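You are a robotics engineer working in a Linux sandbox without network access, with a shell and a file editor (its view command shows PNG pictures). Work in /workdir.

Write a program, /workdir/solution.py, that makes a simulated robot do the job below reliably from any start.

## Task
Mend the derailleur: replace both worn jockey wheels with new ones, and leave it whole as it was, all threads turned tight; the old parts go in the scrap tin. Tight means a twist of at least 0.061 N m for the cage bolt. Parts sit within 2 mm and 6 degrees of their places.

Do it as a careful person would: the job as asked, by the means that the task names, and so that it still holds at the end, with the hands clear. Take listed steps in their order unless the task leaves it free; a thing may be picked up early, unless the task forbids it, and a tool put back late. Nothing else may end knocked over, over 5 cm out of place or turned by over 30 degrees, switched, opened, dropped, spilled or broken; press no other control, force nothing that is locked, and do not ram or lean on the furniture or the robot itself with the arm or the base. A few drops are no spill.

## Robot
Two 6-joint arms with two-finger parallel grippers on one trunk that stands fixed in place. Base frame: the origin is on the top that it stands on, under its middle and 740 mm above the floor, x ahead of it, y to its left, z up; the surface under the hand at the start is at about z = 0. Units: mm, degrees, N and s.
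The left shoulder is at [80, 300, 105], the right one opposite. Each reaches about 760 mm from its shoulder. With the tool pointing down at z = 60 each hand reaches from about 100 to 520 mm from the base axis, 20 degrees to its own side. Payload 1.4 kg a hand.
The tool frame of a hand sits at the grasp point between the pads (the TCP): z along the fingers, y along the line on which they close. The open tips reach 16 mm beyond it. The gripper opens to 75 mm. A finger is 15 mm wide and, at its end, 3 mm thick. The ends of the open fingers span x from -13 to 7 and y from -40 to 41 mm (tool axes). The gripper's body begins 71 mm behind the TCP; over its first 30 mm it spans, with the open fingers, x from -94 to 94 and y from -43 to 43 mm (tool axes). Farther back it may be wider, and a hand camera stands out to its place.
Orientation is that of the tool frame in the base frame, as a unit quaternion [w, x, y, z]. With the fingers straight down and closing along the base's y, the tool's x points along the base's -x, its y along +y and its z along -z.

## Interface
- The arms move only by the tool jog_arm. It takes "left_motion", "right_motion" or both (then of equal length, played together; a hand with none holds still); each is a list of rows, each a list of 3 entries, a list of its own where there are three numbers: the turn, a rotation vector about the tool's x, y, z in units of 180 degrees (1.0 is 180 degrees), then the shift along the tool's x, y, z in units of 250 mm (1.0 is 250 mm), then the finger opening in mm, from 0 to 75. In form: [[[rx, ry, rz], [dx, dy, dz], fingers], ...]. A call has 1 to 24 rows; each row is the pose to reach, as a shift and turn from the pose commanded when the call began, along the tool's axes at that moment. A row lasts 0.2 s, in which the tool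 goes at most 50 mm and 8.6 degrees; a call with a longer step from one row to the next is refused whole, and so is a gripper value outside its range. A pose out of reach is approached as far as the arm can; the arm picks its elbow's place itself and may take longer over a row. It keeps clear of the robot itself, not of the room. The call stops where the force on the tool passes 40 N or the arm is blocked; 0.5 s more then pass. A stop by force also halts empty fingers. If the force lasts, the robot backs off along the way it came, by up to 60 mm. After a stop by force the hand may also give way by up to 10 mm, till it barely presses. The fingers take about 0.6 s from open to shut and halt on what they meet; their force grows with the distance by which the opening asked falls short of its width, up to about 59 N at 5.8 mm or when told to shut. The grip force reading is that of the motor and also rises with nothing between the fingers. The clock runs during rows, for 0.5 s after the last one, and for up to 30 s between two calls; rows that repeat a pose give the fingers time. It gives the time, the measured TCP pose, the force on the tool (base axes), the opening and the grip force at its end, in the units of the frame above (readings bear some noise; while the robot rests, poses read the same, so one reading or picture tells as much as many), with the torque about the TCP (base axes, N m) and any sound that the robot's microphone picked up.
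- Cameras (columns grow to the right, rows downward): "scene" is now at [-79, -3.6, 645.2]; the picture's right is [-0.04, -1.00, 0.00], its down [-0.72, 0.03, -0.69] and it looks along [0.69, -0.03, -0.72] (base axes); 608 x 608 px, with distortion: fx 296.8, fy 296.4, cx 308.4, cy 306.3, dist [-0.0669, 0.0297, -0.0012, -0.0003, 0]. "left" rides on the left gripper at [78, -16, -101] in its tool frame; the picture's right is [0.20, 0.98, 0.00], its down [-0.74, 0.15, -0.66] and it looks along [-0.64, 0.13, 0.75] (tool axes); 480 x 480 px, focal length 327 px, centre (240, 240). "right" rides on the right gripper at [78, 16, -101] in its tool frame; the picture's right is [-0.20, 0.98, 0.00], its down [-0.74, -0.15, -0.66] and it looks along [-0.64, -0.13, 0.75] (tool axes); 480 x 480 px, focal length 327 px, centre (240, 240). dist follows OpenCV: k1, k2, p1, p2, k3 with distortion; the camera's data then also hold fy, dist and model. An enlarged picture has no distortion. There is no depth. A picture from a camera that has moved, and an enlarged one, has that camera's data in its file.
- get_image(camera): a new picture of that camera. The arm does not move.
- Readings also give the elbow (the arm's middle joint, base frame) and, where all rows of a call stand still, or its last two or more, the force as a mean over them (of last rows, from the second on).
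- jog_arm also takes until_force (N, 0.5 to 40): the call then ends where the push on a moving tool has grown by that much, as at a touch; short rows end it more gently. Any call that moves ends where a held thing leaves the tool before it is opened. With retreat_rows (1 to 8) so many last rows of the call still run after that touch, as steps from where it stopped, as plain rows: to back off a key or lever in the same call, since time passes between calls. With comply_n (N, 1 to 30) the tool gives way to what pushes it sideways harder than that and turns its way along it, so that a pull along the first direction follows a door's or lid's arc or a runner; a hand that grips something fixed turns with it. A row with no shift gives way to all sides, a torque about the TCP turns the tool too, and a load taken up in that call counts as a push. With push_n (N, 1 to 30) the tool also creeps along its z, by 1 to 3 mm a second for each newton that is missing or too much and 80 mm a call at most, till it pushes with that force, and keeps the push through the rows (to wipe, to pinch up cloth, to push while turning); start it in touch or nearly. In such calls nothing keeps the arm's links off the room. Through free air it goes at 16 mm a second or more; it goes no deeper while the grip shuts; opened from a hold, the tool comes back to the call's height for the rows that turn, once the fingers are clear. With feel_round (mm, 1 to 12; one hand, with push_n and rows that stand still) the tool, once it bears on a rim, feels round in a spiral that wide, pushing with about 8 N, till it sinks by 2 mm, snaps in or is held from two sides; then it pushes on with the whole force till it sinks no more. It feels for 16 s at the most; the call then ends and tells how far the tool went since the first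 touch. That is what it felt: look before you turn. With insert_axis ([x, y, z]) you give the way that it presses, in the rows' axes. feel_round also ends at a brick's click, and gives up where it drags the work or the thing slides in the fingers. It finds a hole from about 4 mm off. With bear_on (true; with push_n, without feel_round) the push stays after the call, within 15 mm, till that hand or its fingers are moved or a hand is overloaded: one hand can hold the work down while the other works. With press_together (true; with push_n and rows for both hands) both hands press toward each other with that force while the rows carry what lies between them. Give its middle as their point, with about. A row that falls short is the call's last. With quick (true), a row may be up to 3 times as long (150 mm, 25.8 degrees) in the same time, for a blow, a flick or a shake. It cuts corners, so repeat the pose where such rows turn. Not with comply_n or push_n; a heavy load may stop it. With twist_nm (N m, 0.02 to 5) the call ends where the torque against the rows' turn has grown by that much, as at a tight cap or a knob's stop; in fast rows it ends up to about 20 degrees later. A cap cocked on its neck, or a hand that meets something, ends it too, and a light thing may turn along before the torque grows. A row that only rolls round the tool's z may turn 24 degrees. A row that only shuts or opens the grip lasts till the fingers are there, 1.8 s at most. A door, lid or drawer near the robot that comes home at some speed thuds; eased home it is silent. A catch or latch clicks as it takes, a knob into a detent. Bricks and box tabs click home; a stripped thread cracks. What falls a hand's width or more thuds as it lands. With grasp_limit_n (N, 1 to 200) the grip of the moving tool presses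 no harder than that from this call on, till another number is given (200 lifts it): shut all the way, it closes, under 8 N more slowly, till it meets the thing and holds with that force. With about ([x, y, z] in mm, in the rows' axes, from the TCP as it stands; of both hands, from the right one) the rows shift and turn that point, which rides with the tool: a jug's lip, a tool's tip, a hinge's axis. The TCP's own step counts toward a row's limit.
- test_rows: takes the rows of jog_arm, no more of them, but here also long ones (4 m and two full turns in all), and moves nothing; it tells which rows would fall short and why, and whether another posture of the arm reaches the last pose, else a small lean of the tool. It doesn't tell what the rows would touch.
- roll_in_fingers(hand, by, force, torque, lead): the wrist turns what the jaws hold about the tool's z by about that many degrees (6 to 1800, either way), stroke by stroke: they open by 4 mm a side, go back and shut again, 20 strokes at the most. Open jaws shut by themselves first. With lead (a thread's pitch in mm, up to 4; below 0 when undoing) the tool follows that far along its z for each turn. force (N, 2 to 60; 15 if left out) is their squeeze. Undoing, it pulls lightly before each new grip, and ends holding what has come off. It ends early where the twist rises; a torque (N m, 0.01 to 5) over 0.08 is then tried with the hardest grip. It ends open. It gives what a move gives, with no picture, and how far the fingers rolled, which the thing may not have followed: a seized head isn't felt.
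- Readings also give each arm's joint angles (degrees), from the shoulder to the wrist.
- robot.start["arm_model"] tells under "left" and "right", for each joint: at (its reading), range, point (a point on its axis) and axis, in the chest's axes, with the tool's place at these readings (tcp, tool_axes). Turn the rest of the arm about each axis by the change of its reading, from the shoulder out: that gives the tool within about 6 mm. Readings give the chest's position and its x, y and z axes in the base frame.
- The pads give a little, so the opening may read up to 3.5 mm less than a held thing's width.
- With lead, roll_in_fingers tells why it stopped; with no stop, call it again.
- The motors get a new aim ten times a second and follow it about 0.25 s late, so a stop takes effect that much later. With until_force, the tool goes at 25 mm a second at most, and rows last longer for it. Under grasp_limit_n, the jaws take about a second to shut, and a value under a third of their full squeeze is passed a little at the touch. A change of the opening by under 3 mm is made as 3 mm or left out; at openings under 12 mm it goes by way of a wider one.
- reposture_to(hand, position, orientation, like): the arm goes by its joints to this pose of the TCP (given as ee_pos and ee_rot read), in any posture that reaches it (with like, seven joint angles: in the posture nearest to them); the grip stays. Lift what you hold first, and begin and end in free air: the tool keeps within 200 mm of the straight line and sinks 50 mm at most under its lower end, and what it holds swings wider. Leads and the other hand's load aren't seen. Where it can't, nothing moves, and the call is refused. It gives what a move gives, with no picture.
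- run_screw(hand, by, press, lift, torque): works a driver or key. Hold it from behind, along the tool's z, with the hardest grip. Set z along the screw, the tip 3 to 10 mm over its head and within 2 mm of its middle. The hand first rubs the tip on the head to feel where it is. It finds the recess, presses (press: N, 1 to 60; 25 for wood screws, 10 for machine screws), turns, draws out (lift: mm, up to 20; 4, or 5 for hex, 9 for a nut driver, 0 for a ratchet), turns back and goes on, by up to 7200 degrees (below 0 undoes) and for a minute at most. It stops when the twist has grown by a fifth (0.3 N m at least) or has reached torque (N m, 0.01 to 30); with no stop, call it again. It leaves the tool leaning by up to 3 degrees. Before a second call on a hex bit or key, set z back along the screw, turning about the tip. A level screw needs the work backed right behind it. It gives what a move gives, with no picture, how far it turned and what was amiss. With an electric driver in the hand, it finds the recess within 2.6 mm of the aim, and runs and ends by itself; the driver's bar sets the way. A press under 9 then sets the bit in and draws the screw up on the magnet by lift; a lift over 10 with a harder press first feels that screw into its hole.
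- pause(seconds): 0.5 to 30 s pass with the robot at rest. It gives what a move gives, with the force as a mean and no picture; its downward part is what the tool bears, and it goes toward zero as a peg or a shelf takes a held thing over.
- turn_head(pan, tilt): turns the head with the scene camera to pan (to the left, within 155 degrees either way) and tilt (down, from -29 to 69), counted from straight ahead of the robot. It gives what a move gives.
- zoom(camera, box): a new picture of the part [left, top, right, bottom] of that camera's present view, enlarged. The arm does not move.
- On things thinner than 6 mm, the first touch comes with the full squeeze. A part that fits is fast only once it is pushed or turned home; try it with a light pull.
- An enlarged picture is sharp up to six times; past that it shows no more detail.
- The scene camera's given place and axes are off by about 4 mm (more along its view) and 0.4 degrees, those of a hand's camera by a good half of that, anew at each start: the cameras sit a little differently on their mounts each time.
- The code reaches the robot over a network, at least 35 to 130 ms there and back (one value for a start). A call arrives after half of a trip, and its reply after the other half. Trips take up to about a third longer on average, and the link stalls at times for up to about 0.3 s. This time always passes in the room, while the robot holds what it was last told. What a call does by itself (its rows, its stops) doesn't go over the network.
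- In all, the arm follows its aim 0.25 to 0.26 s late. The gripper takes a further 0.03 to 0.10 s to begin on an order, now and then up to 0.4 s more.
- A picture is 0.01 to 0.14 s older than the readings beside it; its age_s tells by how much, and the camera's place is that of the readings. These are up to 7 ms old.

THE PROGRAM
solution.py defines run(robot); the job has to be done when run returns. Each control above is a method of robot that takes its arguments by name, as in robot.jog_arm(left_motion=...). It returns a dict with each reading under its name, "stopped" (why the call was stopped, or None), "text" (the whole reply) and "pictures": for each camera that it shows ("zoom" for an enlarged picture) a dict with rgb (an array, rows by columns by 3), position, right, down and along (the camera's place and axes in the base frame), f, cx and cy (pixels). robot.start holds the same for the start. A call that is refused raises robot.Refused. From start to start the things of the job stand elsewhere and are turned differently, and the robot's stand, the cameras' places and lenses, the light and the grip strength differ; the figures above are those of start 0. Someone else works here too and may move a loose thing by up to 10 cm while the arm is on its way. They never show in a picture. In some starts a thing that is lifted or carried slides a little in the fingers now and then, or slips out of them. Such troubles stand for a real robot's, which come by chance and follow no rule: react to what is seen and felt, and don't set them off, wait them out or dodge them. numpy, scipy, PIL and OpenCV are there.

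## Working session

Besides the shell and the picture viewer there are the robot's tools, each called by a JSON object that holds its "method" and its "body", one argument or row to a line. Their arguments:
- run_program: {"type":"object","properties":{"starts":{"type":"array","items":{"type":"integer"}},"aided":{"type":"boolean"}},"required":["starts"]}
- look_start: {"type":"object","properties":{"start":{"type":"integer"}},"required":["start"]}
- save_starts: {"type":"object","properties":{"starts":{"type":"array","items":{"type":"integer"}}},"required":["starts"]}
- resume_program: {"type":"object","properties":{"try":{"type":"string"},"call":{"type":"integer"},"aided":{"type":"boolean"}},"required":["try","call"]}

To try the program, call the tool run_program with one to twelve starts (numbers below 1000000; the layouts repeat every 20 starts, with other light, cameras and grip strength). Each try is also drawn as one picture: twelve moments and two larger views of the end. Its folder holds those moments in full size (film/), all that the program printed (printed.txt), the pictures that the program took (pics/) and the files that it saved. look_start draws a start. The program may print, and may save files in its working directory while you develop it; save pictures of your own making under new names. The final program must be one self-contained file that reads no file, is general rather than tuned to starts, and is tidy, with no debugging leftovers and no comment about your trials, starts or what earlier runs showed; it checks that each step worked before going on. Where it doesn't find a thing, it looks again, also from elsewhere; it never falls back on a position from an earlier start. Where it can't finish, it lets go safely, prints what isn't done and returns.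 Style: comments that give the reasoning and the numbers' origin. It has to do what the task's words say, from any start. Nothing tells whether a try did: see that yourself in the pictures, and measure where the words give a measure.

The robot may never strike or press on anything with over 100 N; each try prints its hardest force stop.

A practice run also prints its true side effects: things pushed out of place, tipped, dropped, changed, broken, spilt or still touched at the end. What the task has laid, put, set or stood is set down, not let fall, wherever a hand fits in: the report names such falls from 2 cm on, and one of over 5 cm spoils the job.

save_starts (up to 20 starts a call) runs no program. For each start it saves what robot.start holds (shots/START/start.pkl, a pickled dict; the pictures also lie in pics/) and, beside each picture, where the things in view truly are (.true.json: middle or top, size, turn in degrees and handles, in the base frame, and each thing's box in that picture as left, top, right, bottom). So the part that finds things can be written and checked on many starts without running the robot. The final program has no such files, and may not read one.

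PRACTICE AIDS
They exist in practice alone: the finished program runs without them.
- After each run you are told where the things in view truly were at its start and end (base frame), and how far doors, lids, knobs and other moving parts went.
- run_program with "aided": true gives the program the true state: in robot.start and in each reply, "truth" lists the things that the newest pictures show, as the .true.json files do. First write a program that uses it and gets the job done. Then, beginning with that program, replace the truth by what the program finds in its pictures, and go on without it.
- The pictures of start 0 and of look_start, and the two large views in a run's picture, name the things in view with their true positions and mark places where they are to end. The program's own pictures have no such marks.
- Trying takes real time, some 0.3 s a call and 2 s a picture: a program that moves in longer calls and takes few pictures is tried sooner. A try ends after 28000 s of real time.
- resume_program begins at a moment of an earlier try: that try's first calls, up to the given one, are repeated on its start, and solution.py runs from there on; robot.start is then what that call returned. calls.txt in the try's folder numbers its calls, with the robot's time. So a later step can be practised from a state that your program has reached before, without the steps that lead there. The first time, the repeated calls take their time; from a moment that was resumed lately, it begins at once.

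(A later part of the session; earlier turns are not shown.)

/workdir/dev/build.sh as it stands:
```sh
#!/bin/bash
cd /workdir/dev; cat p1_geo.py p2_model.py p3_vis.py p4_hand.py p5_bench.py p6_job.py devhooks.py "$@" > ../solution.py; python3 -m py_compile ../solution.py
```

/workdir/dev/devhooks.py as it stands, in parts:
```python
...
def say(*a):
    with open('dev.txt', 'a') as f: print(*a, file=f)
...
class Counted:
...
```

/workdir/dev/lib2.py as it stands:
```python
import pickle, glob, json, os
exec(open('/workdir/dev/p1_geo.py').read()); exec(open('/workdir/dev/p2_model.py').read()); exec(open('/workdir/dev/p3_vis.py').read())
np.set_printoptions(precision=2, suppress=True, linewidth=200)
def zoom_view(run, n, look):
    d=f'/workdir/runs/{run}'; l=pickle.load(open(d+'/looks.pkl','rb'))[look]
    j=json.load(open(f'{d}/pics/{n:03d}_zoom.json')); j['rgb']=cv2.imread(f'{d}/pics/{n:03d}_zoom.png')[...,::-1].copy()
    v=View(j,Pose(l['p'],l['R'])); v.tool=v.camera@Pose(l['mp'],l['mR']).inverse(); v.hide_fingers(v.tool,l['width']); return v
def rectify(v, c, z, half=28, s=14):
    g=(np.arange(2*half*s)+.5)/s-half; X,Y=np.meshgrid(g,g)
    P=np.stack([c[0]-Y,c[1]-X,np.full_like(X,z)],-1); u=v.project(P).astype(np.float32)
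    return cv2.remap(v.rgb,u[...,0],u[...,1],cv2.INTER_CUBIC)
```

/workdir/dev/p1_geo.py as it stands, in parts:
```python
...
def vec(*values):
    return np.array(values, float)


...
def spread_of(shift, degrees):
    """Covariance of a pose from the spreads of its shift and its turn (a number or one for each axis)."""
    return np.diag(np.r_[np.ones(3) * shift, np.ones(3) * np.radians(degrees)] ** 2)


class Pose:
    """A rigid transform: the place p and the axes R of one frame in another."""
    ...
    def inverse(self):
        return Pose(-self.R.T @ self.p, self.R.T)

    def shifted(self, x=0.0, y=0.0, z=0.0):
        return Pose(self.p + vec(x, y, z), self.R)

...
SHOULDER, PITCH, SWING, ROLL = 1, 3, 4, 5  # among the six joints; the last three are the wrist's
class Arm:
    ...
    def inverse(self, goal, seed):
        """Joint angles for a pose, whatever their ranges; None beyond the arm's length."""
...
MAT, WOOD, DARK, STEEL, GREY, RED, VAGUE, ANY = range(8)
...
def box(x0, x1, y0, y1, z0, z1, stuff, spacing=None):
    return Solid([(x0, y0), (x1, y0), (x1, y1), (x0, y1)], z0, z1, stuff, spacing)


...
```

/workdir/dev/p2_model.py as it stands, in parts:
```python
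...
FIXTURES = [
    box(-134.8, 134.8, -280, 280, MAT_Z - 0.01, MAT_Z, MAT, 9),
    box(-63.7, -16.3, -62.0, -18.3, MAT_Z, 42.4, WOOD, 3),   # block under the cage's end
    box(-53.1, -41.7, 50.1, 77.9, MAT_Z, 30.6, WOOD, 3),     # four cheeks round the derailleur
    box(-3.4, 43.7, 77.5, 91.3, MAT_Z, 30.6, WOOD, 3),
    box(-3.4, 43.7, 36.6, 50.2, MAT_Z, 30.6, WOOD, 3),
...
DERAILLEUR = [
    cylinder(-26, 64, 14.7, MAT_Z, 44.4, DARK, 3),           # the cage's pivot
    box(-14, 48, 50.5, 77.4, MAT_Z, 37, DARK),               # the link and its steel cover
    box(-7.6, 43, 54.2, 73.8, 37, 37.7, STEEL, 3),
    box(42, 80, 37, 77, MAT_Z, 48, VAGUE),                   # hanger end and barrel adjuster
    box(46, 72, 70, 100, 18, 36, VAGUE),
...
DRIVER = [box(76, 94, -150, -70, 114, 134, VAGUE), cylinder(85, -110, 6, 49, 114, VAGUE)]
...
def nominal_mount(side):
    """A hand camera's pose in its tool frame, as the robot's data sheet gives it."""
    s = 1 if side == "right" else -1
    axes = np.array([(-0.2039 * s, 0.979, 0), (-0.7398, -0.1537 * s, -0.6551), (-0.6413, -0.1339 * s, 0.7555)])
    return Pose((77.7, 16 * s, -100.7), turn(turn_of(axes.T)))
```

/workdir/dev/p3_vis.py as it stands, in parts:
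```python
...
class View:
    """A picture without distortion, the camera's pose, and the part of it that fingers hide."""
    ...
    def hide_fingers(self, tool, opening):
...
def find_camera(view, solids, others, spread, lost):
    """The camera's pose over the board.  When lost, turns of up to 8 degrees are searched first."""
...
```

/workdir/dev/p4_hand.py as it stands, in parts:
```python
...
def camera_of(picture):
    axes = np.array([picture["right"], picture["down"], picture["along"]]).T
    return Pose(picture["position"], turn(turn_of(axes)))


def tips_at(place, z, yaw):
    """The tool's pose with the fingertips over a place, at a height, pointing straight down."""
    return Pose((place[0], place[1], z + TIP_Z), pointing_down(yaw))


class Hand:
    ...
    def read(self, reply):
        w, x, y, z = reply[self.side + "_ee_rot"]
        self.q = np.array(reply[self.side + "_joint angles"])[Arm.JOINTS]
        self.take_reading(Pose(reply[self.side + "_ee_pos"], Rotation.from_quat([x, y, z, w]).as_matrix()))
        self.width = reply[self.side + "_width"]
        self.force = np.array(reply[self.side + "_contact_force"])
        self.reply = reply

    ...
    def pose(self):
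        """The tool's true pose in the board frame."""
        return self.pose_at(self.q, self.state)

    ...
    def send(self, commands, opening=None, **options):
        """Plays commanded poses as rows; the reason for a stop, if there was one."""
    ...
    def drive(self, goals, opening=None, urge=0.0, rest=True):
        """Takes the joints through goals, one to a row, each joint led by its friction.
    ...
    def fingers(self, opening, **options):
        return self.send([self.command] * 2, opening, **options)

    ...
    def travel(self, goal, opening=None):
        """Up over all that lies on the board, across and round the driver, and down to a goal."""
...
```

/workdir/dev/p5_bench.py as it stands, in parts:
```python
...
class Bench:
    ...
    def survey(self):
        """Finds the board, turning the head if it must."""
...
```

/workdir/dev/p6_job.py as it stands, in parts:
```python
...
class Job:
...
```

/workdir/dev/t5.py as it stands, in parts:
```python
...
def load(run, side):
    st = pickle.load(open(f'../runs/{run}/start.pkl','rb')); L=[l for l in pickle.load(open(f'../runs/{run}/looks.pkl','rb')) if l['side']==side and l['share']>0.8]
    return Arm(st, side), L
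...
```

```bash
cd /workdir; cat runs/025*/dev.txt | cut -c1-260; tail -5 runs/025*/printed.txt
```

```text
bolt hand [('right', array([ -3.86, -47.72, 132.28,  33.31])), ('left', array([  90.38, -166.02, -136.02,  -91.37]))]
[[-4.31 -0.25 -2.92 -2.76  2.49 -0.77]
 [ 3.89 -0.56 -3.92 -3.51 -1.94  0.01]
 [-0.15 -5.44 -3.78  0.6   0.51 -0.01]]
  look 0 right t 1089.2 fit 131 0.7 tip [ -93.47 -128.41   39.13] surprise [0.02 0.16 0.02] yaw 33.4 tilt 0.1 chi 1
    settle [ 0.36 -0.41 -0.36] change [ 0. -0.  0.  0. -0. -0.] urge 0.0
    settle [0.18 1.02 0.32] change [0. 0. 0. 0. 0. 0.] urge 0.0
  look 1 right t 1094.4 fit 119 0.67 tip [ -93.55 -128.11   28.89] surprise [ 0.03  0.25 -0.04] yaw 33.6 tilt 0.1 chi 0
holds right cage bolt [ 1.26  0.   24.88] r t 1094.4 tip [ -93.55 -128.11   28.89] yaw 33.6 tilt 0.1 w 6.2 grip 52.1 F [0.9 0.9 0. ] T [-0.02, 0.01, -0.02]  
  look 2 right t 1107.4 fit 259 0.87 tip [-40.39 -37.01  79.06] surprise [-0.06  0.19  0.02] yaw 132.5 tilt 0.6 chi 4
  fit 0 held right cage bolt 24 0.89 [-39.89 -37.36  69.14] yaw -0.5 tilt 3.9 moved [-0.35  0.56 -0.03] [ 2.62  2.41 -0.02]
    settle [0.54 0.54 2.55] change [ 0.  0.  0.  0. -0. -0.] urge 0.0
  look 3 right t 1109.8 fit 261 0.87 tip [-39.69 -36.3   70.48] surprise [ 0.3  -0.59 -0.15] yaw 132.0 tilt 3.0 chi 2
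    settle [ 0.82 -0.26  2.62] change [ 0.   -0.    0.   -0.   -0.26 -0.  ] urge 0.0
    settle [-0.65  0.61  1.77] change [ 0.   -0.    0.   -0.05  0.25 -0.  ] urge 0.0
    settle [-0.28  1.33  2.37] change [ 0.    0.    0.    0.11  0.29 -0.  ] urge 0.0
    settle [-1.13  0.33  2.55] change [ 0.    0.    0.   -0.18  0.31 -0.  ] urge 0.08
    settle [0.29 0.36 3.  ] change [ 0.  0.  0.  0. -0. -0.] urge 0.0
   hop right cage bolt [0. 0.] [ 0.05 -0.21 -0.35] F 2 t 1117
    settle [-0.18 -0.69  0.57] change [ 0.   -0.42  0.   -0.16 -0.09 -0.  ] urge 0.0
    settle [0.92 0.5  1.07] change [ 0.   -0.    0.    0.18 -0.14 -0.  ] urge 0.08
    settle [-0.47  0.37  0.68] change [ 0.   -0.34  0.   -0.    0.17 -0.  ] urge 0.08
    settle [0.38 0.52 1.59] change [ 0.   -0.    0.    0.09 -0.   -0.  ] urge 0.08
    settle [0.19 0.81 1.59] change [ 0.   -0.    0.    0.11  0.09 -0.  ] urge 0.08
    settle [ 0.2  -0.48  2.07] change [ 0.   -0.    0.   -0.12 -0.15 -0.  ] urge 0.0
    settle [0.67 0.41 2.06] change [ 0.   -0.    0.    0.09 -0.1  -0.  ] urge 0.0
    settle [0.64 1.11 1.94] change [ 0.   -0.    0.    0.21  0.   -0.  ] urge 0.0
   hop right cage bolt [0. 0.] [ 0.55  0.05 -2.46] F 1 t 1132
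  look 4 right t 1132.9 fit 239 0.81 tip [-39.83 -36.45  65.43] surprise [-0.24  0.49  0.48] yaw 132.4 tilt 3.2 chi 3
  home right cage bolt [ 0.75 -0.38  0.68]
  look 5 right t 1135.3 fit 261 0.86 tip [-41.5  -35.14  77.88] surprise [-0.46 -0.15  0.06] yaw 132.3 tilt 2.7 chi 3
  fit 1 held right cage bolt 28 1.0 [-41.19 -35.99  67.61] yaw -0.6 tilt 2.0 moved [-0.43  0.05 -0.38] [ 0.95  0.81 -0.01]
    settle [-1.22  0.39  1.72] change [ 0.   -0.    0.   -0.16  0.35 -0.  ] urge 0.0
    settle [-0.93  0.3   1.72] change [ 0.   -0.    0.   -0.13  0.27 -0.  ] urge 0.08
    settle [-0.93  0.4   1.72] change [ 0.   -0.    0.   -0.12  0.28 -0.  ] urge 0.16
    settle [0.88 0.49 2.15] change [ 0.   -0.    0.    0.13 -0.14 -0.  ] urge 0.0
    settle [ 0.09 -0.03  1.98] change [ 0. -0.  0. -0. -0.  0.] urge 0.0
  look 6 right t 1143.4 fit 250 0.83 tip [-38.99 -36.83  70.38] surprise [ 0.82 -0.62 -0.24] yaw 132.2 tilt 4.5 chi 4
    settle [ 1.27 -0.95  2.16] change [ 0.   -0.    0.   -0.05 -0.5  -0.  ] urge 0.0
    settle [2.11 0.04 1.66] change [ 0.   -0.    0.    0.24 -0.51 -0.  ] urge 0.0
    settle [1.39 0.17 1.5 ] change [ 0.   -0.    0.    0.17 -0.32 -0.  ] urge 0.08
    settle [1.1  0.17 1.6 ] change [ 0.   -0.    0.    0.13 -0.25 -0.  ] urge 0.16
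    settle [1.09 0.68 1.75] change [ 0.   -0.    0.    0.21 -0.15 -0.  ] urge 0.24
    settle [0.55 0.17 1.71] change [ 0.   -0.    0.    0.05 -0.12 -0.  ] urge 0.32
    settle [ 0.88 -0.08  1.52] change [ 0.   -0.    0.    0.06 -0.24 -0.  ] urge 0.08
    settle [ 0.47 -0.13  1.33] change [ 0.   -0.    0.   -0.   -0.15 -0.  ] urge 0.0
   hop right cage bolt [0. 0.] [ 0.92 -0.2   0.21] F 2 t 1156
    settle [2.04 0.02 1.43] change [ 0.   -0.    0.    0.24 -0.5  -0.  ] urge 0.0
    settle [ 0.61 -1.14  1.23] change [ 0.   -0.    0.   -0.15 -0.36 -0.  ] urge 0.0
    settle [-0.63  0.03  1.55] change [ 0.   -0.    0.   -0.13  0.15  0.  ] urge 0.0
    settle [1.54 1.15 1.55] change [ 0.   -0.    0.    0.35 -0.18  0.  ] urge 0.0
    settle [ 0.85 -0.82  1.63] change [ 0.   -0.    0.   -0.07 -0.37  0.  ] urge 0.08
    settle [1.31 0.52 1.35] change [ 0.   -0.    0.    0.22 -0.24  0.  ] urge 0.16
    settle [0.53 0.24 1.28] change [ 0.   -0.    0.    0.07 -0.1   0.  ] urge 0.0
    settle [ 0.41 -0.91  1.05] change [ 0.   -0.    0.   -0.13 -0.27  0.  ] urge 0.0
   hop right cage bolt [0. 0.] [-0.69 -0.42 -2.78] F 0 t 1171
  look 7 right t 1172.1 fit 238 0.83 tip [-40.22 -36.11  65.56] surprise [-0.17  0.21  0.38] yaw 132.7 tilt 4.6 chi 2
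  home right cage bolt [ 0.12 -0.17  0.44]
  look 8 right t 1174.8 fit 268 0.88 tip [-38.44 -36.02  78.7 ] surprise [ 1.48 -1.67 -0.25] yaw 132.2 tilt 4.5 chi 13
  fit 2 held right cage bolt 27 1.0 [-37.96 -37.06  68.38] yaw -0.7 tilt 1.2 moved [-0.07  0.09 -0.06] [ 0.75  0.64 -0.  ]
    settle [-0.92 -1.14  2.39] change [ 0.  -0.   0.  -0.4  0.   0. ] urge 0.0
    settle [0.08 0.63 2.07] change [ 0. -0.  0.  0.  0.  0.] urge 0.0
  look 9 right t 1178.6 fit 259 0.87 tip [-41.2  -33.85  70.78] surprise [-1.45  1.77  0.18] yaw 132.9 tilt 5.4 chi 14
    settle [-0.89  2.04  2.52] change [0.   0.   0.   0.15 0.56 0.  ] urge 0.0
    settle [-0.73  0.11  2.84] change [ 0.    0.    0.   -0.17  0.18  0.  ] urge 0.0
    settle [0.13 1.15 2.58] change [0.   0.   0.   0.13 0.15 0.  ] urge 0.0
    settle [0.62 1.57 2.43] change [0.   0.   0.   0.27 0.11 0.  ] urge 0.0
    settle [-0.27  0.38  2.84] change [ 0.    0.    0.   -0.06  0.11  0.  ] urge 0.0
    settle [0.41 0.56 2.6 ] change [ 0.  0.  0.  0. -0.  0.] urge 0.0
   hop right cage bolt [0. 0.] [-0.39  0.04 -2.37] F 1 t 1188
  look 10 right t 1188.9 fit 254 0.89 tip [-39.94 -36.24  65.83] surprise [ 1.15 -1.14  0.11] yaw 132.4 tilt 5.3 chi 7
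  home right cage bolt [ 0.36 -0.34  0.67]
  look 11 right t 1191.3 fit 258 0.85 tip [-40.48 -34.01  79.77] surprise [-0.76  0.49 -0.23] yaw 132.6 tilt 5.1 chi 3
  fit 3 held right cage bolt 28 1.0 [-40.08 -34.84  69.33] yaw -0.3 tilt 0.8 moved [-0.18  0.09 -0.16] [0.23 0.11 0.01]
    settle [-0.68 -0.35  2.22] change [ 0.   -0.    0.   -0.22  0.    0.  ] urge 0.0
    settle [0.17 0.73 1.77] change [ 0. -0.  0.  0.  0.  0.] urge 0.0
  look 12 right t 1195.2 fit 240 0.82 tip [-40.15 -34.42  70.22] surprise [-0.26  0.89 -0.23] yaw 132.5 tilt 5.3 chi 4
    settle [-0.    1.59  1.79] change [ 0.   -0.    0.    0.21  0.27  0.  ] urge 0.0
    settle [0.2  1.89 1.23] change [ 0.   -0.    0.    0.31  0.28  0.  ] urge 0.08
    settle [0.3  1.5  1.03] change [ 0.   -0.    0.    0.26  0.19  0.  ] urge 0.16
    settle [-0.08  2.08  1.02] change [ 0.   -0.    0.    0.31  0.38  0.  ] urge 0.24
    settle [-0.17  2.57  1.11] change [ 0.   -0.    0.    0.38  0.49  0.  ] urge 0.32
    settle [0.06 2.41 1.01] change [ 0.   -0.    0.    0.38  0.41  0.  ] urge 0.4
    settle [-0.13  2.3   0.81] change [ 0.   -0.23  0.    0.35  0.44  0.  ] urge 0.48000000000000004
    settle [-0.07  2.69  0.99] change [ 0.   -0.18  0.    0.42  0.49  0.  ] urge 0.56
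   hop right cage bolt [0. 0.] [-0.44  0.39 -3.11] F 1 t 1208
  look 13 right t 1209.5 fit 239 0.83 tip [-39.91 -36.54  65.77] surprise [ 0.21 -0.33  0.21] yaw 132.4 tilt 5.6 chi 1
  home right cage bolt [ 0.25 -0.6   0.45]
   truth silver cage plate [295.0, -56.0, 56.0] -90.0 0
   truth cage bolt [239.0, -156.0, 26.0] -169.0 0
   truth cage bolt [295.0, -92.0, 62.0] -78.0 0
   truth long-cage derailleur [348.0, -31.0, 32.0] -90.0 0
stroke 2020 from [-39.91 -36.54  65.77] lag 0.54 r t 1212.4 tip [-40.71 -36.2   65.91] yaw -47.4 tilt 5.9 w 6.2 grip 52.2 F [2.9 1.6 1.1] T [-0.07, 0.06, 0.01]  
stroke 1840 from [-40.   -35.6   63.69] lag 0.44 r t 1228.4 tip [-41.15 -34.54  63.88] yaw -47.1 tilt 0.7 w 6.6 grip 50.2 F [3.8 2.3 1.1] T [0.0, -0.04, 0.01]  
stroke 1660 from [-40.67 -36.29  64.  ] lag 0.37 r t 1239.8 tip [-41.73 -33.22  64.72] yaw -47.6 tilt 1.1 w 6.2 grip 53.6 F [-1.2 -0.5 -0.3] T [-0.04, -0.03, 0.06]  
   truth silver cage plate [295.0, -55.0, 56.0] -90.0 0
   truth cage bolt [239.0, -156.0, 26.0] -169.0 0
   truth cage bolt [294.0, -91.0, 60.0] 103.0 0
stroke 1480 from [-40.42 -36.41  63.87] lag 0.65 r t 1249.2 tip [-41.14 -35.24  64.15] yaw -48.3 tilt 0.6 w 6.2 grip 53.2 F [3.6 3.  1.1] T [-0.16, 0.13, 0.05]  
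stroke 1300 from [-39.35 -36.86  62.51] lag 0.27 r t 1255.3 tip [-41.38 -34.13  64.88] yaw -47.9 tilt 0.9 w 6.6 grip 50.7 F [3.2 2.  1.2] T [-0.17, 0.04, 0.02]  
stroke 1120 from [-39.03 -36.84  63.28] lag 0.43 r t 1261.1 tip [-41.49 -34.58  61.76] yaw -47.6 tilt 0.3 w 6.6 grip 51.0 F [ 1.3  1.3 -1.1] T [-0.17, 0.02, 0.01]  
stroke 940 from [-39.23 -36.5   62.79] lag 0.21 r t 1267.2 tip [-40.79 -35.31  63.34] yaw -47.9 tilt 0.9 w 6.2 grip 53.8 F [5.  3.7 1.3] T [-0.13, 0.1, 0.0]  
stroke 760 from [-39.73 -36.83  62.37] lag 0.55 r t 1274.6 tip [-41.33 -34.57  63.12] yaw -47.9 tilt 0.4 w 6.2 grip 53.0 F [3.2 2.1 1.1] T [-0.09, -0.05, 0.02]  
stroke 580 from [-40.04 -35.78  61.12] lag 0.38 r t 1281.8 tip [-41.16 -34.61  61.  ] yaw -47.9 tilt 0.9 w 6.6 grip 49.9 F [2.2 1.8 1.4] T [-0.1, -0.03, 0.02]  
stroke 400 from [-39.46 -36.01  60.47] lag 0.29 r t 1287.8 tip [-41.6  -33.84  61.04] yaw -47.6 tilt 0.9 w 6.6 grip 51.2 F [2.3 1.1 0.1] T [-0.08, -0.04, 0.05]  
stroke 220 from [-39.01 -35.51  60.9 ] lag 0.53 r t 1293.8 tip [-41.26 -34.51  61.39] yaw -47.8 tilt 0.7 w 7.0 grip 29.6 F [1.7 1.7 0.1] T [-0.09, -0.04, 0.05]  
   truth silver cage plate [294.0, -54.0, 57.0] -91.0 1
   truth cage bolt [239.0, -156.0, 26.0] -169.0 0
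   truth cage bolt [294.0, -90.0, 59.0] 105.0 1
stroke 40 from [-39.9  -37.    60.98] lag 0.79 r t 1300.2 tip [-40.93 -35.32  60.57] yaw -47.6 tilt 0.7 w 6.6 grip 48.9 F [-0.3  0.3 -1.8] T [-0.05, 0.0, 0.03]  
stroke -140 from [-38.22 -36.77  60.36] lag 1.31 r t 1306.1 tip [-41.79 -33.66  61.35] yaw -46.9 tilt 0.6 w 6.6 grip 27.6 F [3.2 1.8 0.4] T [-0.07, -0.02, 0.13]  
stroke -320 from [-39.75 -35.96  59.95] lag 0.91 r t 1313.4 tip [-40.69 -34.97  61.12] yaw -46.4 tilt 0.4 w 6.6 grip 27.3 F [3.1 1.9 1.5] T [-0.07, -0.02, 0.14]  
stroke -500 from [-40.36 -36.79  59.21] lag 0.91 r t 1319.2 tip [-40.94 -34.75  59.79] yaw -47.9 tilt 0.4 w 7.0 grip 27.6 F [2.6 2.2 0. ] T [-0.06, 0.01, 0.1]  
stroke -680 from [-39.77 -36.55  59.84] lag 1.72 r t 1328.0 tip [-41.73 -34.47  60.49] yaw -47.3 tilt 0.4 w 6.2 grip 46.9 F [1.2 1.1 0.2] T [-0.07, -0.11, 0.16]  
stroke -860 from [-40.46 -37.06  59.78] lag 0.93 r t 1335.7 tip [-41.69 -34.17  60.59] yaw -48.9 tilt 0.4 w 6.6 grip 26.2 F [1.4 0.7 0.9] T [0.0, -0.05, 0.17]  
   truth silver cage plate [295.0, -54.0, 56.0] -91.0 0
   truth cage bolt [239.0, -156.0, 26.0] -169.0 0
   truth cage bolt [294.0, -90.0, 57.0] -131.0 0
   truth long-cage derailleur [349.0, -30.0, 32.0] -91.0 0
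```

```bash
cd /workdir/dev; cat > t18.py <<'EOF'
exec(open('/workdir/dev/lib3.py').read())
st=pickle.load(open('/workdir/shots/0/start.pkl','rb'))
m=st['arm_model']['right']
for k in m: print(k, np.array(m[k]).tolist())
S=pickle.load(open('/workdir/runs/025_start0/sends.pkl','rb'))
for s in S[8:50]:
    if len(s['cs'])<=5: print(round(s['t']), 'lead',s['cs'][0]-s['q0'],'end',s['cs'][-1]-s['q0'],'moved',s['q1']-s['q0'])
EOF
python3 t18.py
```

```text
at [0.47, 26.25, 0.0, 73.48, 81.6, 89.67, 0.44]
range [[-148.0, 173.0], [-88.0, 118.0], [0.0, 0.0], [2.0, 175.0], [-88.0, 88.0], [2.0, 178.0], [-118.0, 118.0]]
point [[60.0, -300.0, -40.9], [80.0, -299.8, 0.0], [80.0, -299.8, 0.0], [196.7, -298.8, 236.8], [448.3, -296.8, 254.6], [486.1, -296.5, 179.7], [445.8, -296.6, 145.3]]
axis [[0.0, 0.0, 1.0], [-0.0083, 1.0, 0.0], [0.0, 0.0, 0.0], [-0.0083, 1.0, 0.0], [-0.0083, 1.0, 0.0], [-0.9997, -0.0083, 0.023], [-0.0231, 0.0057, -0.9997]]
slides [False, False, False, False, False, False, False]
tcp [398.8, -295.9, 15.4]
tool_axes [[-0.9997, -0.0006, 0.0231], [-0.0004, 1.0, 0.0057], [-0.0231, 0.0057, -0.9997]]
1107 lead [ 0.65  0.55  0.52 -0.01  0.26 -0.44] end [ 0.16  0.04  0.12 -0.    0.12 -0.15] moved [ 0.01  0.22  0.12  0.13  0.   -0.25]
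1112 lead [ 0.28 -0.14  0.3  -0.2  -0.42  0.23] end [-0.   -0.    0.    0.   -0.26 -0.  ] moved [ 0.18  0.06  0.08 -0.07 -0.22  0.27]
1113 lead [-0.18 -0.06 -0.08 -0.42  0.41 -0.27] end [ 0.    0.   -0.   -0.05  0.25  0.  ] moved [ 0.11 -0.   -0.11 -0.04  0.14  0.1 ]
1114 lead [-0.11  0.    0.11  0.48  0.45 -0.1 ] end [-0.    0.   -0.    0.11  0.29 -0.  ] moved [ 0.08  0.06 -0.08  0.38  0.1  -0.02]
1116 lead [-0.08 -0.06  0.08 -0.55  0.55  0.02] end [-0.   -0.   -0.   -0.18  0.31  0.  ] moved [ 0.04 -0.06  0.04 -0.23  0.4   0.02]
1117 lead [-0.04  0.84 -0.04  0.04 -0.09 -0.02] end [-0.04  1.88 -0.04  0.04 -0.09 -0.02] moved [-0.01  1.04 -0.41  0.42  0.    0.02]
1119 lead [-0.03 -0.78  0.36 -0.38 -0.09 -0.04] end [ 0.   -0.58  0.   -0.    0.   -0.  ] moved [-0.   -0.46  0.33 -0.18  0.04 -0.01]
1120 lead [ 0.   -0.91 -0.32 -0.53 -0.24  0.01] end [-0.   -0.42 -0.   -0.16 -0.09 -0.  ] moved [-0.03  0.1  -0.25 -0.08  0.01 -0.03]
1122 lead [ 0.02 -0.52  0.25  0.55 -0.37  0.03] end [ 0.   -0.    0.    0.18 -0.14 -0.  ] moved [ 0.07 -0.11  0.18  0.02 -0.2   0.08]
1123 lead [-0.07 -0.83 -0.18  0.16  0.33 -0.08] end [ 0.   -0.34  0.   -0.    0.17  0.  ] moved [-0.03 -0.05 -0.12  0.01  0.14 -0.04]
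1124 lead [ 0.03 -0.28  0.12  0.46  0.04  0.04] end [-0.   -0.    0.    0.09  0.   -0.  ] moved [ 0.06  0.03 -0.03  0.01  0.    0.06]
1126 lead [-0.06 -0.03  0.03  0.56  0.24 -0.06] end [ 0.   -0.   -0.    0.11  0.09 -0.  ] moved [-0.26  0.05 -0.19  0.4  -0.18 -0.15]
1127 lead [ 0.26 -0.05  0.19 -0.49 -0.31  0.15] end [ 0.   -0.    0.   -0.12 -0.15 -0.  ] moved [ 0.09 -0.06  0.08 -0.3   0.1   0.08]
1129 lead [-0.09  0.06 -0.08  0.47 -0.26 -0.08] end [ 0.   -0.   -0.    0.09 -0.1   0.  ] moved [ 0.01  0.06 -0.08 -0.04 -0.11  0.02]
1130 lead [-0.01 -0.07  0.08  0.59  0.01 -0.02] end [ 0.   -0.   -0.    0.21 -0.   -0.  ] moved [ 0.07 -0.07  0.12  0.07  0.03 -0.03]
1132 lead [-0.07  0.88 -0.12  0.14 -0.03  0.03] end [-0.07  1.65 -0.11  0.14 -0.03  0.03] moved [-0.19  0.83  0.04 -0.19 -0.08 -0.06]
1133 lead [ 0.71 -1.72  2.37 -2.36  0.45 -0.43] end [ 0.2  -1.23  1.95 -1.99  0.29 -0.15] moved [ 0.08 -1.54  1.95 -1.9   0.27 -0.22]
1139 lead [-0.03 -0.16  0.06 -0.57  0.53 -0.05] end [ 0.    0.   -0.   -0.16  0.35  0.  ] moved [-0.05  0.02 -0.02 -0.   -0.   -0.05]
1141 lead [ 0.05 -0.02  0.02 -0.63  0.53  0.06] end [ 0.    0.   -0.   -0.13  0.27  0.  ] moved [ 0.01  0.02 -0.02  0.    0.    0.01]
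1142 lead [-0.01 -0.02  0.02 -0.69  0.62 -0.01] end [ 0.    0.   -0.   -0.12  0.28  0.  ] moved [ 0.06 -0.09  0.11 -0.36  0.52  0.08]
1143 lead [-0.06  0.09 -0.11  0.55 -0.32 -0.08] end [-0.   -0.   -0.    0.13 -0.14  0.  ] moved [ 0.    0.09 -0.07  0.28 -0.1  -0.13]
1145 lead [ 0.25  0.05  0.07 -0.47 -0.68  0.4 ] end [-0.    0.   -0.   -0.05 -0.5  -0.  ] moved [-0.2   0.02  0.01 -0.32 -0.31 -0.09]
1146 lead [ 0.2  -0.02 -0.01  0.66 -0.69  0.09] end [ 0.    0.   -0.    0.24 -0.51  0.  ] moved [ 0.02  0.12 -0.14  0.21 -0.17  0.03]
1148 lead [-0.02 -0.12  0.14  0.59 -0.57 -0.03] end [ 0.   -0.   -0.    0.17 -0.32  0.  ] moved [ 0.04 -0.04  0.03  0.02  0.    0.04]
1149 lead [-0.04  0.04 -0.03  0.62 -0.59 -0.04] end [ 0.    0.   -0.    0.13 -0.25  0.  ] moved [ 0.12 -0.07  0.06 -0.12  0.09  0.  ]
1151 lead [-0.12  0.07 -0.06  0.62 -0.57 -0.  ] end [ 0.    0.   -0.    0.21 -0.15  0.  ] moved [ 0.05  0.07 -0.05  0.21  0.05  0.06]
1152 lead [-0.05 -0.07  0.05  0.47 -0.61 -0.06] end [ 0.    0.   -0.    0.05 -0.12  0.  ] moved [-0.15  0.02 -0.   -0.   -0.12 -0.14]
1154 lead [ 0.15 -0.02  0.    0.55 -0.42  0.14] end [ 0.    0.   -0.    0.06 -0.24  0.  ] moved [-0.08 -0.01  0.01  0.05 -0.23 -0.08]
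1155 lead [ 0.08  0.01 -0.01  0.01 -0.33  0.08] end [ 0.   -0.   -0.    0.   -0.15  0.  ] moved [-0.1  0.  -0.  -0.  -0.   0. ]
1156 lead [ 0.1   0.83  0.    0.   -0.14 -0.  ] end [ 0.1   1.53  0.    0.   -0.14 -0.  ] moved [ 0.08  0.42 -0.2   0.12  0.08 -0.01]
1158 lead [ 0.02 -0.71  0.21 -0.12 -0.22  0.01] end [-0.   -0.47  0.   -0.   -0.   -0.  ] moved [-0.06 -0.2  -0.02 -0.12  0.15 -0.07]
1159 lead [ 0.06 -0.26  0.02  0.66 -0.68  0.07] end [-0.   -0.    0.    0.24 -0.5   0.  ] moved [-0.08  0.04 -0.04  0.41 -0.26  0.04]
1161 lead [ 1.26 -0.97  0.89 -0.91  1.06  0.82] end [ 0.75 -0.5   0.45 -0.49  0.88  0.54] moved [ 0.89 -0.33  0.48 -0.47  0.93  0.6 ]
1162 lead [-0.11 -0.17 -0.04 -0.55  0.32 -0.04] end [ 0.    0.   -0.   -0.13  0.15  0.  ] moved [-0.1   0.07 -0.06 -0.4   0.15 -0.18]
1164 lead [ 0.1  -0.07  0.06  0.77 -0.35  0.18] end [ 0.    0.   -0.    0.35 -0.18  0.  ] moved [-0.09 -0.02  0.03  0.37  0.04  0.03]
1165 lead [ 0.09  0.02 -0.03 -0.49 -0.62 -0.03] end [ 0.   -0.   -0.   -0.07 -0.37 -0.  ] moved [ 0.04  0.02  0.01 -0.29 -0.07 -0.08]
1166 lead [-0.04 -0.02 -0.01  0.64 -0.57  0.08] end [ 0.    0.   -0.    0.22 -0.24  0.  ] moved [-0.11 -0.04 -0.01  0.15 -0.32 -0.04]
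```

```bash
cd /workdir/dev; cat > e18.py <<'EOF'
def run(robot):
    robot = Counted(robot); D = []
    try:
        job = Job(robot); B = job.bench; B.survey(); H = job.hands[0]
        H.travel(tips_at((-60, -60), 90, 40))
        def log(tag, r):
            p = r['pictures'].get('right') if r.get('pictures') else None
            D.append((tag, {k: v for k, v in r.items() if k != 'pictures'}, None if p is None else (p['position'], p['right'], p['down'], p['along'])))
            say(tag, r['time'], r.get('right_ee_pos'), r.get('right_ee_rot'), r.get('right_joint angles'), r.get('right_elbow'), r.get('left_ee_pos'), None if p is None else camera_of(p).p + 0, None if p is None else (camera_of(p) @ nominal_mount('right').inverse()).p)
        for k in range(3):
            H.send([H.command] * 2); log('still', H.reply)
        log('pause', robot.pause(seconds=0.5)); log('pause', robot.pause(seconds=0.5)); log('image', robot.get_image(camera='right'))
        for k in range(14):
            H.drive([H.q + np.eye(6)[SWING] * (0.4 if k % 2 else -0.4)]); log('swing', H.reply)
            if k % 3 == 0: log('pause', robot.pause(seconds=0.5))
            log('image', robot.get_image(camera='right'))
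        for k in range(4):
            H.fingers(30 + 10 * (k % 2)); log('fingers', H.reply)
        for opt, sh, tilt in (({}, 0.004, 0), ({}, 0, 0.002), ({'quick': True}, 0.004, 0.002)):
            try:
                r = robot.jog_arm(right_motion=[[[tilt, 0, 20 / 180], [sh, 0, 0], 30], [[0, 0, 0], [0, 0, 0], 30]], **opt); say('ok', opt, sh, tilt, r['time'])
            except robot.Refused as e: say('refused', opt, sh, tilt, e)
        say(list(H.reply.keys())); say(H.reply['text'])
    finally: pickle.dump(D, open('D.pkl', 'wb'))
EOF
./build.sh e18.py
```

```text
(no output)
```

{"method": "run_program", "body": {
  "starts": [0],
  "aided": true
}}

```text
start 0: the program crashed; ended at 11 s after 8 calls; force stops 0; side effects: none; picture: runs/026_start0/film.png
truly, at the start (base frame, mm): red jockey wheel middle [265.0, 90.0, 25.0], turned -90.0 degrees; red jockey wheel middle [265.0, 175.0, 25.0], turned -90.0 degrees; silver cage plate middle [295.0, -55.0, 56.0], turned -90.0 degrees; worn jockey wheel middle [295.0, -19.0, 50.0], turned -90.0 degrees; worn jockey wheel middle [295.0, -91.0, 50.0], turned -90.0 degrees; scrap tin top [380.0, -270.0, 13.0], turned -90.0 degrees; scrap tin middle [380.0, -270.0, 22.0], turned -90.0 degrees; yellow hex driver middle [420.0, -165.0, 71.0], turned -90.0 degrees; derailleur job board middle [335.0, -55.0, 25.0], turned -90.0 degrees; long-cage derailleur middle [349.0, -30.0, 32.0], turned -90.0 degrees; derailleur leaflet middle [594.0, -30.0, 133.0], turned -91.0 degrees
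truly, at the end (base frame, mm): red jockey wheel middle [265.0, 90.0, 25.0], turned -90.0 degrees; red jockey wheel middle [265.0, 175.0, 25.0], turned -90.0 degrees; silver cage plate middle [295.0, -55.0, 56.0], turned -90.0 degrees; cage bolt middle [295.0, -91.0, 57.0], turned -90.0 degrees; worn jockey wheel middle [295.0, -19.0, 50.0], turned -90.0 degrees; worn jockey wheel middle [295.0, -91.0, 50.0], turned -90.0 degrees; scrap tin top [380.0, -270.0, 13.0], turned -90.0 degrees; derailleur job board middle [335.0, -55.0, 25.0], turned -90.0 degrees; yellow hex driver middle [420.0, -165.0, 71.0], turned -90.0 degrees; long-cage derailleur middle [349.0, -30.0, 32.0], turned -90.0 degrees; scrap tin middle [380.0, -270.0, 22.0], turned -90.0 degrees; derailleur leaflet middle [594.0, -30.0, 133.0], turned -91.0 degrees
Traceback (most recent call last):
  File "solution.py", line 1484, in run
    log('pause', robot.pause(seconds=0.5)); log('pause', robot.pause(seconds=0.5)); log('image', robot.get_image(camera='right'))
                                                                                    ~~~^^^^^^^^^^^^^^^^^^^^^^^^^^^^^^^^^^^^^^^^^^
  File "solution.py", line 1481, in log
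    say(tag, r['time'], r.get('right_ee_pos'), r.get('right_ee_rot'), r.get('right_joint angles'), r.get('right_elbow'), r.get('left_ee_pos'), None if p is None else camera_of(p).p + 0, None if p is None else (camera_of(p) @ nominal_mount('right').inverse()).p)
             ~^^^^^^^^
KeyError: 'time'
```

```bash
cd /workdir; cat runs/026*/dev.txt | cut -c1-260; tail -5 runs/026*/printed.txt
```

```text
  fit 0 board 605 0.76 [323.24 -61.69  -3.95] yaw 0.1 tilt 0.6 moved [0. 0. 0.] [0. 0. 0.]
still 6.5 [260.0, -120.3, 103.4] [0.0, -0.341, 0.94, -0.001] [41.7, 9.1, 0.0, 99.6, 71.4, 90.1, 1.8] [105.9, -259.0, 365.9] [397.8, 294.5, 114.5] None None
still 7.5 [260.0, -120.2, 103.4] [0.0, -0.341, 0.94, -0.001] [41.7, 9.1, 0.0, 99.6, 71.4, 90.1, 1.8] [105.9, -259.0, 365.9] [397.8, 294.5, 114.5] None None
still 8.5 [260.0, -120.2, 103.4] [0.0, -0.341, 0.94, -0.001] [41.7, 9.1, 0.0, 99.6, 71.4, 90.1, 1.8] [105.9, -259.0, 365.9] [397.8, 294.5, 114.5] None None
pause 9.6 [260.0, -120.2, 103.5] [0.0, -0.341, 0.94, -0.001] [41.7, 9.1, 0.0, 99.6, 71.4, 90.1, 1.8] [105.9, -259.0, 365.9] [397.8, 294.5, 114.5] None None
pause 10.6 [260.0, -120.2, 103.5] [0.0, -0.341, 0.94, -0.001] [41.7, 9.1, 0.0, 99.6, 71.4, 90.1, 1.8] [105.9, -259.0, 365.9] [397.8, 294.5, 114.5] None None
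                                                                                    ~~~^^^^^^^^^^^^^^^^^^^^^^^^^^^^^^^^^^^^^^^^^^
  File "solution.py", line 1481, in log
    say(tag, r['time'], r.get('right_ee_pos'), r.get('right_ee_rot'), r.get('right_joint angles'), r.get('right_elbow'), r.get('left_ee_pos'), None if p is None else camera_of(p).p + 0, None if p is None else (camera_of(p) @ nominal_mount('right').inverse()).p)
             ~^^^^^^^^
KeyError: 'time'
```

```bash
cd /workdir/dev; sed -i "s/say(tag, r\['time'\]/say(tag, r.get('time')/" e18.py; ./build.sh e18.py
```

```text
(no output)
```

{"method": "run_program", "body": {
  "starts": [0],
  "aided": true
}}

```text
start 0: the program ran to its end; ended at 45 s after 48 calls; force stops 0; side effects: none; picture: runs/027_start0/film.png
truly, at the start (base frame, mm): red jockey wheel middle [265.0, 90.0, 25.0], turned -90.0 degrees; red jockey wheel middle [265.0, 175.0, 25.0], turned -90.0 degrees; silver cage plate middle [295.0, -55.0, 56.0], turned -90.0 degrees; worn jockey wheel middle [295.0, -19.0, 50.0], turned -90.0 degrees; worn jockey wheel middle [295.0, -91.0, 50.0], turned -90.0 degrees; scrap tin top [380.0, -270.0, 13.0], turned -90.0 degrees; scrap tin middle [380.0, -270.0, 22.0], turned -90.0 degrees; yellow hex driver middle [420.0, -165.0, 71.0], turned -90.0 degrees; derailleur job board middle [335.0, -55.0, 25.0], turned -90.0 degrees; long-cage derailleur middle [349.0, -30.0, 32.0], turned -90.0 degrees; derailleur leaflet middle [594.0, -30.0, 133.0], turned -91.0 degrees
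truly, at the end (base frame, mm): red jockey wheel middle [265.0, 90.0, 25.0], turned -90.0 degrees; red jockey wheel middle [265.0, 175.0, 25.0], turned -90.0 degrees; silver cage plate middle [295.0, -55.0, 56.0], turned -90.0 degrees; cage bolt middle [295.0, -19.0, 57.0], turned -90.0 degrees; worn jockey wheel middle [295.0, -19.0, 50.0], turned -90.0 degrees; worn jockey wheel middle [295.0, -91.0, 50.0], turned -90.0 degrees; scrap tin top [380.0, -270.0, 13.0], turned -90.0 degrees; derailleur job board middle [335.0, -55.0, 25.0], turned -90.0 degrees; yellow hex driver middle [420.0, -165.0, 71.0], turned -90.0 degrees; long-cage derailleur middle [349.0, -30.0, 32.0], turned -90.0 degrees; scrap tin middle [380.0, -270.0, 22.0], turned -90.0 degrees; derailleur leaflet middle [594.0, -30.0, 133.0], turned -91.0 degrees
```

```bash
cd /workdir; cat runs/027*/dev.txt | cut -c1-200 | sed 's/None None None None None None//; s/\[397.8, 294.5, 114.5\] None None//'; tail -5 runs/027*/printed.txt
```

```text
  fit 0 board 605 0.76 [323.24 -61.69  -3.95] yaw 0.1 tilt 0.6 moved [0. 0. 0.] [0. 0. 0.]
still 6.4 [259.8, -120.5, 104.0] [0.0, -0.34, 0.94, -0.001] [41.6, 9.0, 0.0, 99.6, 71.4, 90.1, 1.8] [105.9, -259.0, 365.9] 
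still 7.4 [259.8, -120.5, 104.0] [0.0, -0.34, 0.94, -0.001] [41.6, 9.0, 0.0, 99.6, 71.4, 90.1, 1.8] [105.9, -259.0, 365.9] 
still 8.4 [259.8, -120.5, 104.0] [0.0, -0.34, 0.94, -0.001] [41.6, 9.0, 0.0, 99.6, 71.4, 90.1, 1.8] [105.9, -259.0, 365.9] 
pause 9.5 [259.8, -120.5, 104.1] [0.0, -0.34, 0.94, -0.001] [41.6, 9.0, 0.0, 99.6, 71.4, 90.1, 1.8] [105.9, -259.0, 365.9] 
pause 10.5 [259.9, -120.5, 104.1] [0.0, -0.34, 0.94, -0.001] [41.6, 9.0, 0.0, 99.6, 71.4, 90.1, 1.8] [105.9, -259.0, 365.9] 
image  [ 190.  -158.6  204.9] [ 259.96 -121.    104.27]
swing 12.0 [259.0, -120.3, 104.3] [-0.003, -0.34, 0.941, 0.003] [41.5, 9.0, 0.0, 99.6, 71.5, 89.6, 1.8] [105.9, -259.0, 365.9] 
pause 13.1 [259.1, -120.2, 104.3] [-0.003, -0.34, 0.941, 0.003] [41.5, 9.0, 0.0, 99.6, 71.5, 89.6, 1.8] [105.9, -259.0, 365.9] 
image  [ 189.7 -158.6  205. ] [ 258.98 -120.6   104.05]
swing 14.6 [259.9, -121.8, 104.3] [-0.002, -0.339, 0.941, -0.001] [41.4, 9.0, 0.0, 99.6, 71.6, 90.0, 1.8] [105.9, -259.0, 365.9] [397.8, 294.6, 114.5] None None
image  [ 190.2 -159.1  205.1] [ 259.99 -121.79  104.25]
swing 16.2 [259.0, -120.9, 104.8] [-0.004, -0.34, 0.941, 0.002] [41.4, 9.0, 0.0, 99.5, 71.7, 89.6, 1.8] [105.9, -259.0, 365.9] [397.8, 294.6, 114.5] None None
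image  [ 189.9 -158.8  205.7] [ 259.07 -121.03  104.6 ]
swing 17.7 [260.1, -122.4, 104.8] [-0.002, -0.339, 0.941, -0.001] [41.3, 9.1, 0.0, 99.5, 71.8, 90.0, 1.7] [105.9, -259.0, 365.9] [397.8, 294.6, 114.5] None None
pause 18.8 [260.2, -122.4, 104.8] [-0.002, -0.339, 0.941, -0.001] [41.3, 9.1, 0.0, 99.5, 71.8, 90.0, 1.7] [105.9, -259.0, 365.9] [397.8, 294.6, 114.5] None None
image  [ 190.8 -159.5  205.9] [ 260.5  -122.4   104.91]
swing 20.2 [259.5, -121.2, 105.0] [-0.004, -0.339, 0.941, 0.002] [41.3, 9.0, 0.0, 99.5, 71.8, 89.6, 1.7] [105.9, -259.0, 365.9] [397.8, 294.6, 114.5] None None
image  [ 190.4 -159.4  206. ] [ 259.65 -121.71  104.91]
swing 21.7 [260.2, -122.0, 104.7] [-0.003, -0.339, 0.941, -0.001] [41.4, 9.1, 0.0, 99.4, 71.8, 90.0, 1.7] [105.9, -259.0, 365.9] 
image  [ 190.5 -159.5  205.8] [ 260.16 -122.26  104.83]
swing 23.2 [259.6, -121.1, 104.6] [-0.004, -0.339, 0.941, 0.003] [41.3, 9.1, 0.0, 99.4, 71.7, 89.5, 1.7] [105.9, -259.0, 365.9] [397.8, 294.6, 114.5] None None
pause 24.3 [259.6, -121.0, 104.7] [-0.004, -0.339, 0.941, 0.003] [41.3, 9.1, 0.0, 99.4, 71.7, 89.5, 1.7] [105.9, -259.0, 365.9] [397.8, 294.6, 114.5] None None
image  [ 190.6 -159.2  205.9] [ 259.79 -121.39  104.82]
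swing 25.8 [260.5, -122.5, 105.8] [-0.003, -0.339, 0.941, -0.001] [41.2, 9.1, 0.0, 99.2, 72.1, 90.0, 1.6] [105.9, -259.0, 365.9] [397.8, 294.6, 114.5] None None
image  [ 191.1 -159.7  206.6] [ 260.72 -122.75  105.5 ]
swing 27.3 [259.7, -122.4, 105.9] [-0.006, -0.338, 0.941, 0.003] [41.1, 9.1, 0.0, 99.2, 72.1, 89.5, 1.5] [107.1, -259.0, 366.0] [397.8, 294.6, 114.5] None None
image  [ 191.1 -160.   207.1] [ 260.06 -122.48  105.76]
swing 28.8 [261.0, -123.3, 105.6] [-0.003, -0.339, 0.941, -0.001] [41.1, 9.1, 0.0, 99.2, 72.1, 90.0, 1.5] [107.1, -259.0, 366.0] [397.8, 294.6, 114.5] None None
pause 29.9 [261.1, -123.4, 105.6] [-0.003, -0.338, 0.941, -0.001] [41.0, 9.1, 0.0, 99.2, 72.1, 90.0, 1.5] [107.1, -259.0, 366.0] [397.8, 294.6, 114.5] None None
image  [ 191.6 -160.5  206.9] [ 261.14 -123.59  105.73]
swing 31.4 [261.0, -123.7, 105.7] [-0.005, -0.338, 0.941, 0.002] [40.8, 9.1, 0.0, 99.2, 72.2, 89.6, 1.3] [106.9, -260.0, 365.9] [397.8, 294.6, 114.5] None None
image  [ 191.8 -161.3  207.1] [ 260.82 -123.97  105.72]
swing 32.8 [262.4, -125.5, 105.7] [-0.004, -0.337, 0.941, -0.001] [40.6, 9.1, 0.0, 99.2, 72.2, 90.0, 1.2] [106.9, -260.0, 365.9] [397.8, 294.6, 114.5] None None
image  [ 193.2 -162.5  207.2] [ 262.75 -125.97  105.9 ]
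swing 34.3 [262.3, -125.4, 105.7] [-0.006, -0.337, 0.941, 0.003] [40.4, 9.1, 0.0, 99.2, 72.2, 89.5, 1.0] [106.9, -260.0, 365.9] [397.8, 294.6, 114.5] None None
pause 35.4 [262.3, -125.4, 105.7] [-0.006, -0.337, 0.941, 0.003] [40.4, 9.1, 0.0, 99.2, 72.2, 89.5, 1.0] [106.9, -260.0, 365.9] [397.8, 294.6, 114.5] None None
image  [ 193.5 -162.8  206.9] [ 262.54 -125.61  105.49]
swing 36.9 [263.5, -127.0, 105.7] [-0.004, -0.336, 0.942, -0.002] [40.2, 9.1, 0.0, 99.2, 72.2, 90.0, 0.9] [106.9, -260.0, 365.9] [397.8, 294.6, 114.5] None None
image  [ 193.9 -163.8  207.2] [ 263.47 -127.26  105.91]
fingers 38.4 [263.7, -127.3, 105.7] [-0.004, -0.336, 0.942, -0.002] [40.1, 9.1, 0.0, 99.3, 72.2, 90.0, 0.9] [106.9, -260.0, 365.9] [397.8, 294.6, 114.5] None None
fingers 39.5 [263.7, -127.4, 105.6] [-0.004, -0.336, 0.942, -0.002] [40.1, 9.1, 0.0, 99.3, 72.2, 90.0, 0.9] [106.9, -260.0, 365.9] [397.8, 294.6, 114.5] None None
fingers 40.8 [263.7, -127.4, 105.6] [-0.004, -0.336, 0.942, -0.002] [40.1, 9.1, 0.0, 99.3, 72.2, 90.0, 0.9] [106.9, -260.0, 365.9] [397.8, 294.6, 114.5] None None
fingers 41.9 [263.7, -127.5, 105.6] [-0.004, -0.336, 0.942, -0.002] [40.1, 9.1, 0.0, 99.3, 72.2, 90.0, 0.9] [106.9, -260.0, 365.9] [397.8, 294.6, 114.5] None None
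ok {} 0.004 0 43.4
ok {} 0 0.002 44.5
ok {'quick': True} 0.004 0.002 45.4
['stopped', 'text', 'time', 'left_ee_pos', 'left_ee_rot', 'left_contact_force', 'left_mean force', 'left_wrist_torque', 'left_width', 'left_gripper_force', 'left_joint angles', 'left_elbow', 'right_ee
time: 41.9
left_ee_pos: [397.8, 294.6, 114.5]
left_ee_rot: [-0.006, 0.002, 1.0, -0.005]
left_contact_force: [0.3, -0.3, -0.5]
left_mean force: [-0.02, -0.18, -0.08]
left_wrist_torque: [-0.02, -0.01, 0.01]
left_width: 74.9
left_gripper_force: 0.0
left_joint angles: [0.6, 25.3, 0.0, 76.1, 79.4, 89.4, 0.4]
left_elbow: [193.0, 298.9, 344.0]
right_ee_pos: [263.7, -127.5, 105.6]
right_ee_rot: [-0.004, -0.336, 0.942, -0.002]
right_contact_force: [0.9, 0.4, 1.0]
right_mean force: [0.74, 0.92, 0.38]
right_wrist_torque: [-0.03, 0.0, 0.0]
right_width: 40.2
right_gripper_force: 0.0
right_joint angles: [40.1, 9.1, 0.0, 99.3, 72.2, 90.0, 0.9]
right_elbow: [106.9, -260.0, 365.9]
right joints allow a turn about the tool's z of: [120.0, -120.0]
chest position: [-0.1, 0.1, 105.0]
chest axes: [[1.0, 0.0, 0.0], [0.0, 1.0, 0.0], [0.0, 0.0, 1.0]]
head pan, tilt: [-2.5, 46.4]
```

```bash
cd /workdir/dev; cat > t19.py <<'EOF'
exec(open('/workdir/dev/lib3.py').read())
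d='/workdir/runs/027_start0/pics/'
fs=sorted(glob.glob(d+'*_right.json'))
board=Pose((335,-55,0)); prev=None; mount=nominal_mount('right').shifted(.6,3.08,.7)
solids=FIXTURES+DERAILLEUR; others=DRIVER+[box(-66,-14,-62,62,46,63,VAGUE),box(-100,-40,115,260,20,30,VAGUE)]
rows=[]
for f in fs:
    j=json.load(open(f)); j['rgb']=cv2.imread(f[:-4]+'png')[...,::-1].copy()
    cam=board.inverse()@camera_of(j); tool=cam@nominal_mount('right').inverse()
    v=View(j,tool@mount if prev is None else prev); v.hide_fingers(v.camera@mount.inverse(),75)
    fit=find_camera(v,solids,others,spread_of(10,4),prev is None)
    if fit.agreeing<100: continue
    fit=find_camera(v,solids,others,spread_of(10,4),False)
    prev=fit.pose; t=fit.pose@mount.inverse()
    rows.append(np.r_[tool(vec(0,0,15)),t(vec(0,0,15)),cam.p,fit.pose.p]); 
    r=rows[-1]-rows[0]; print(os.path.basename(f),fit.agreeing,'tip read',r[:3],'seen',r[3:6],'diff',r[3:6]-r[:3],'| cam diff',r[9:]-r[6:9])
EOF
python3 t19.py
```

```text
000_right.json 113 tip read [0. 0. 0.] seen [0. 0. 0.] diff [0. 0. 0.] | cam diff [0. 0. 0.]
```

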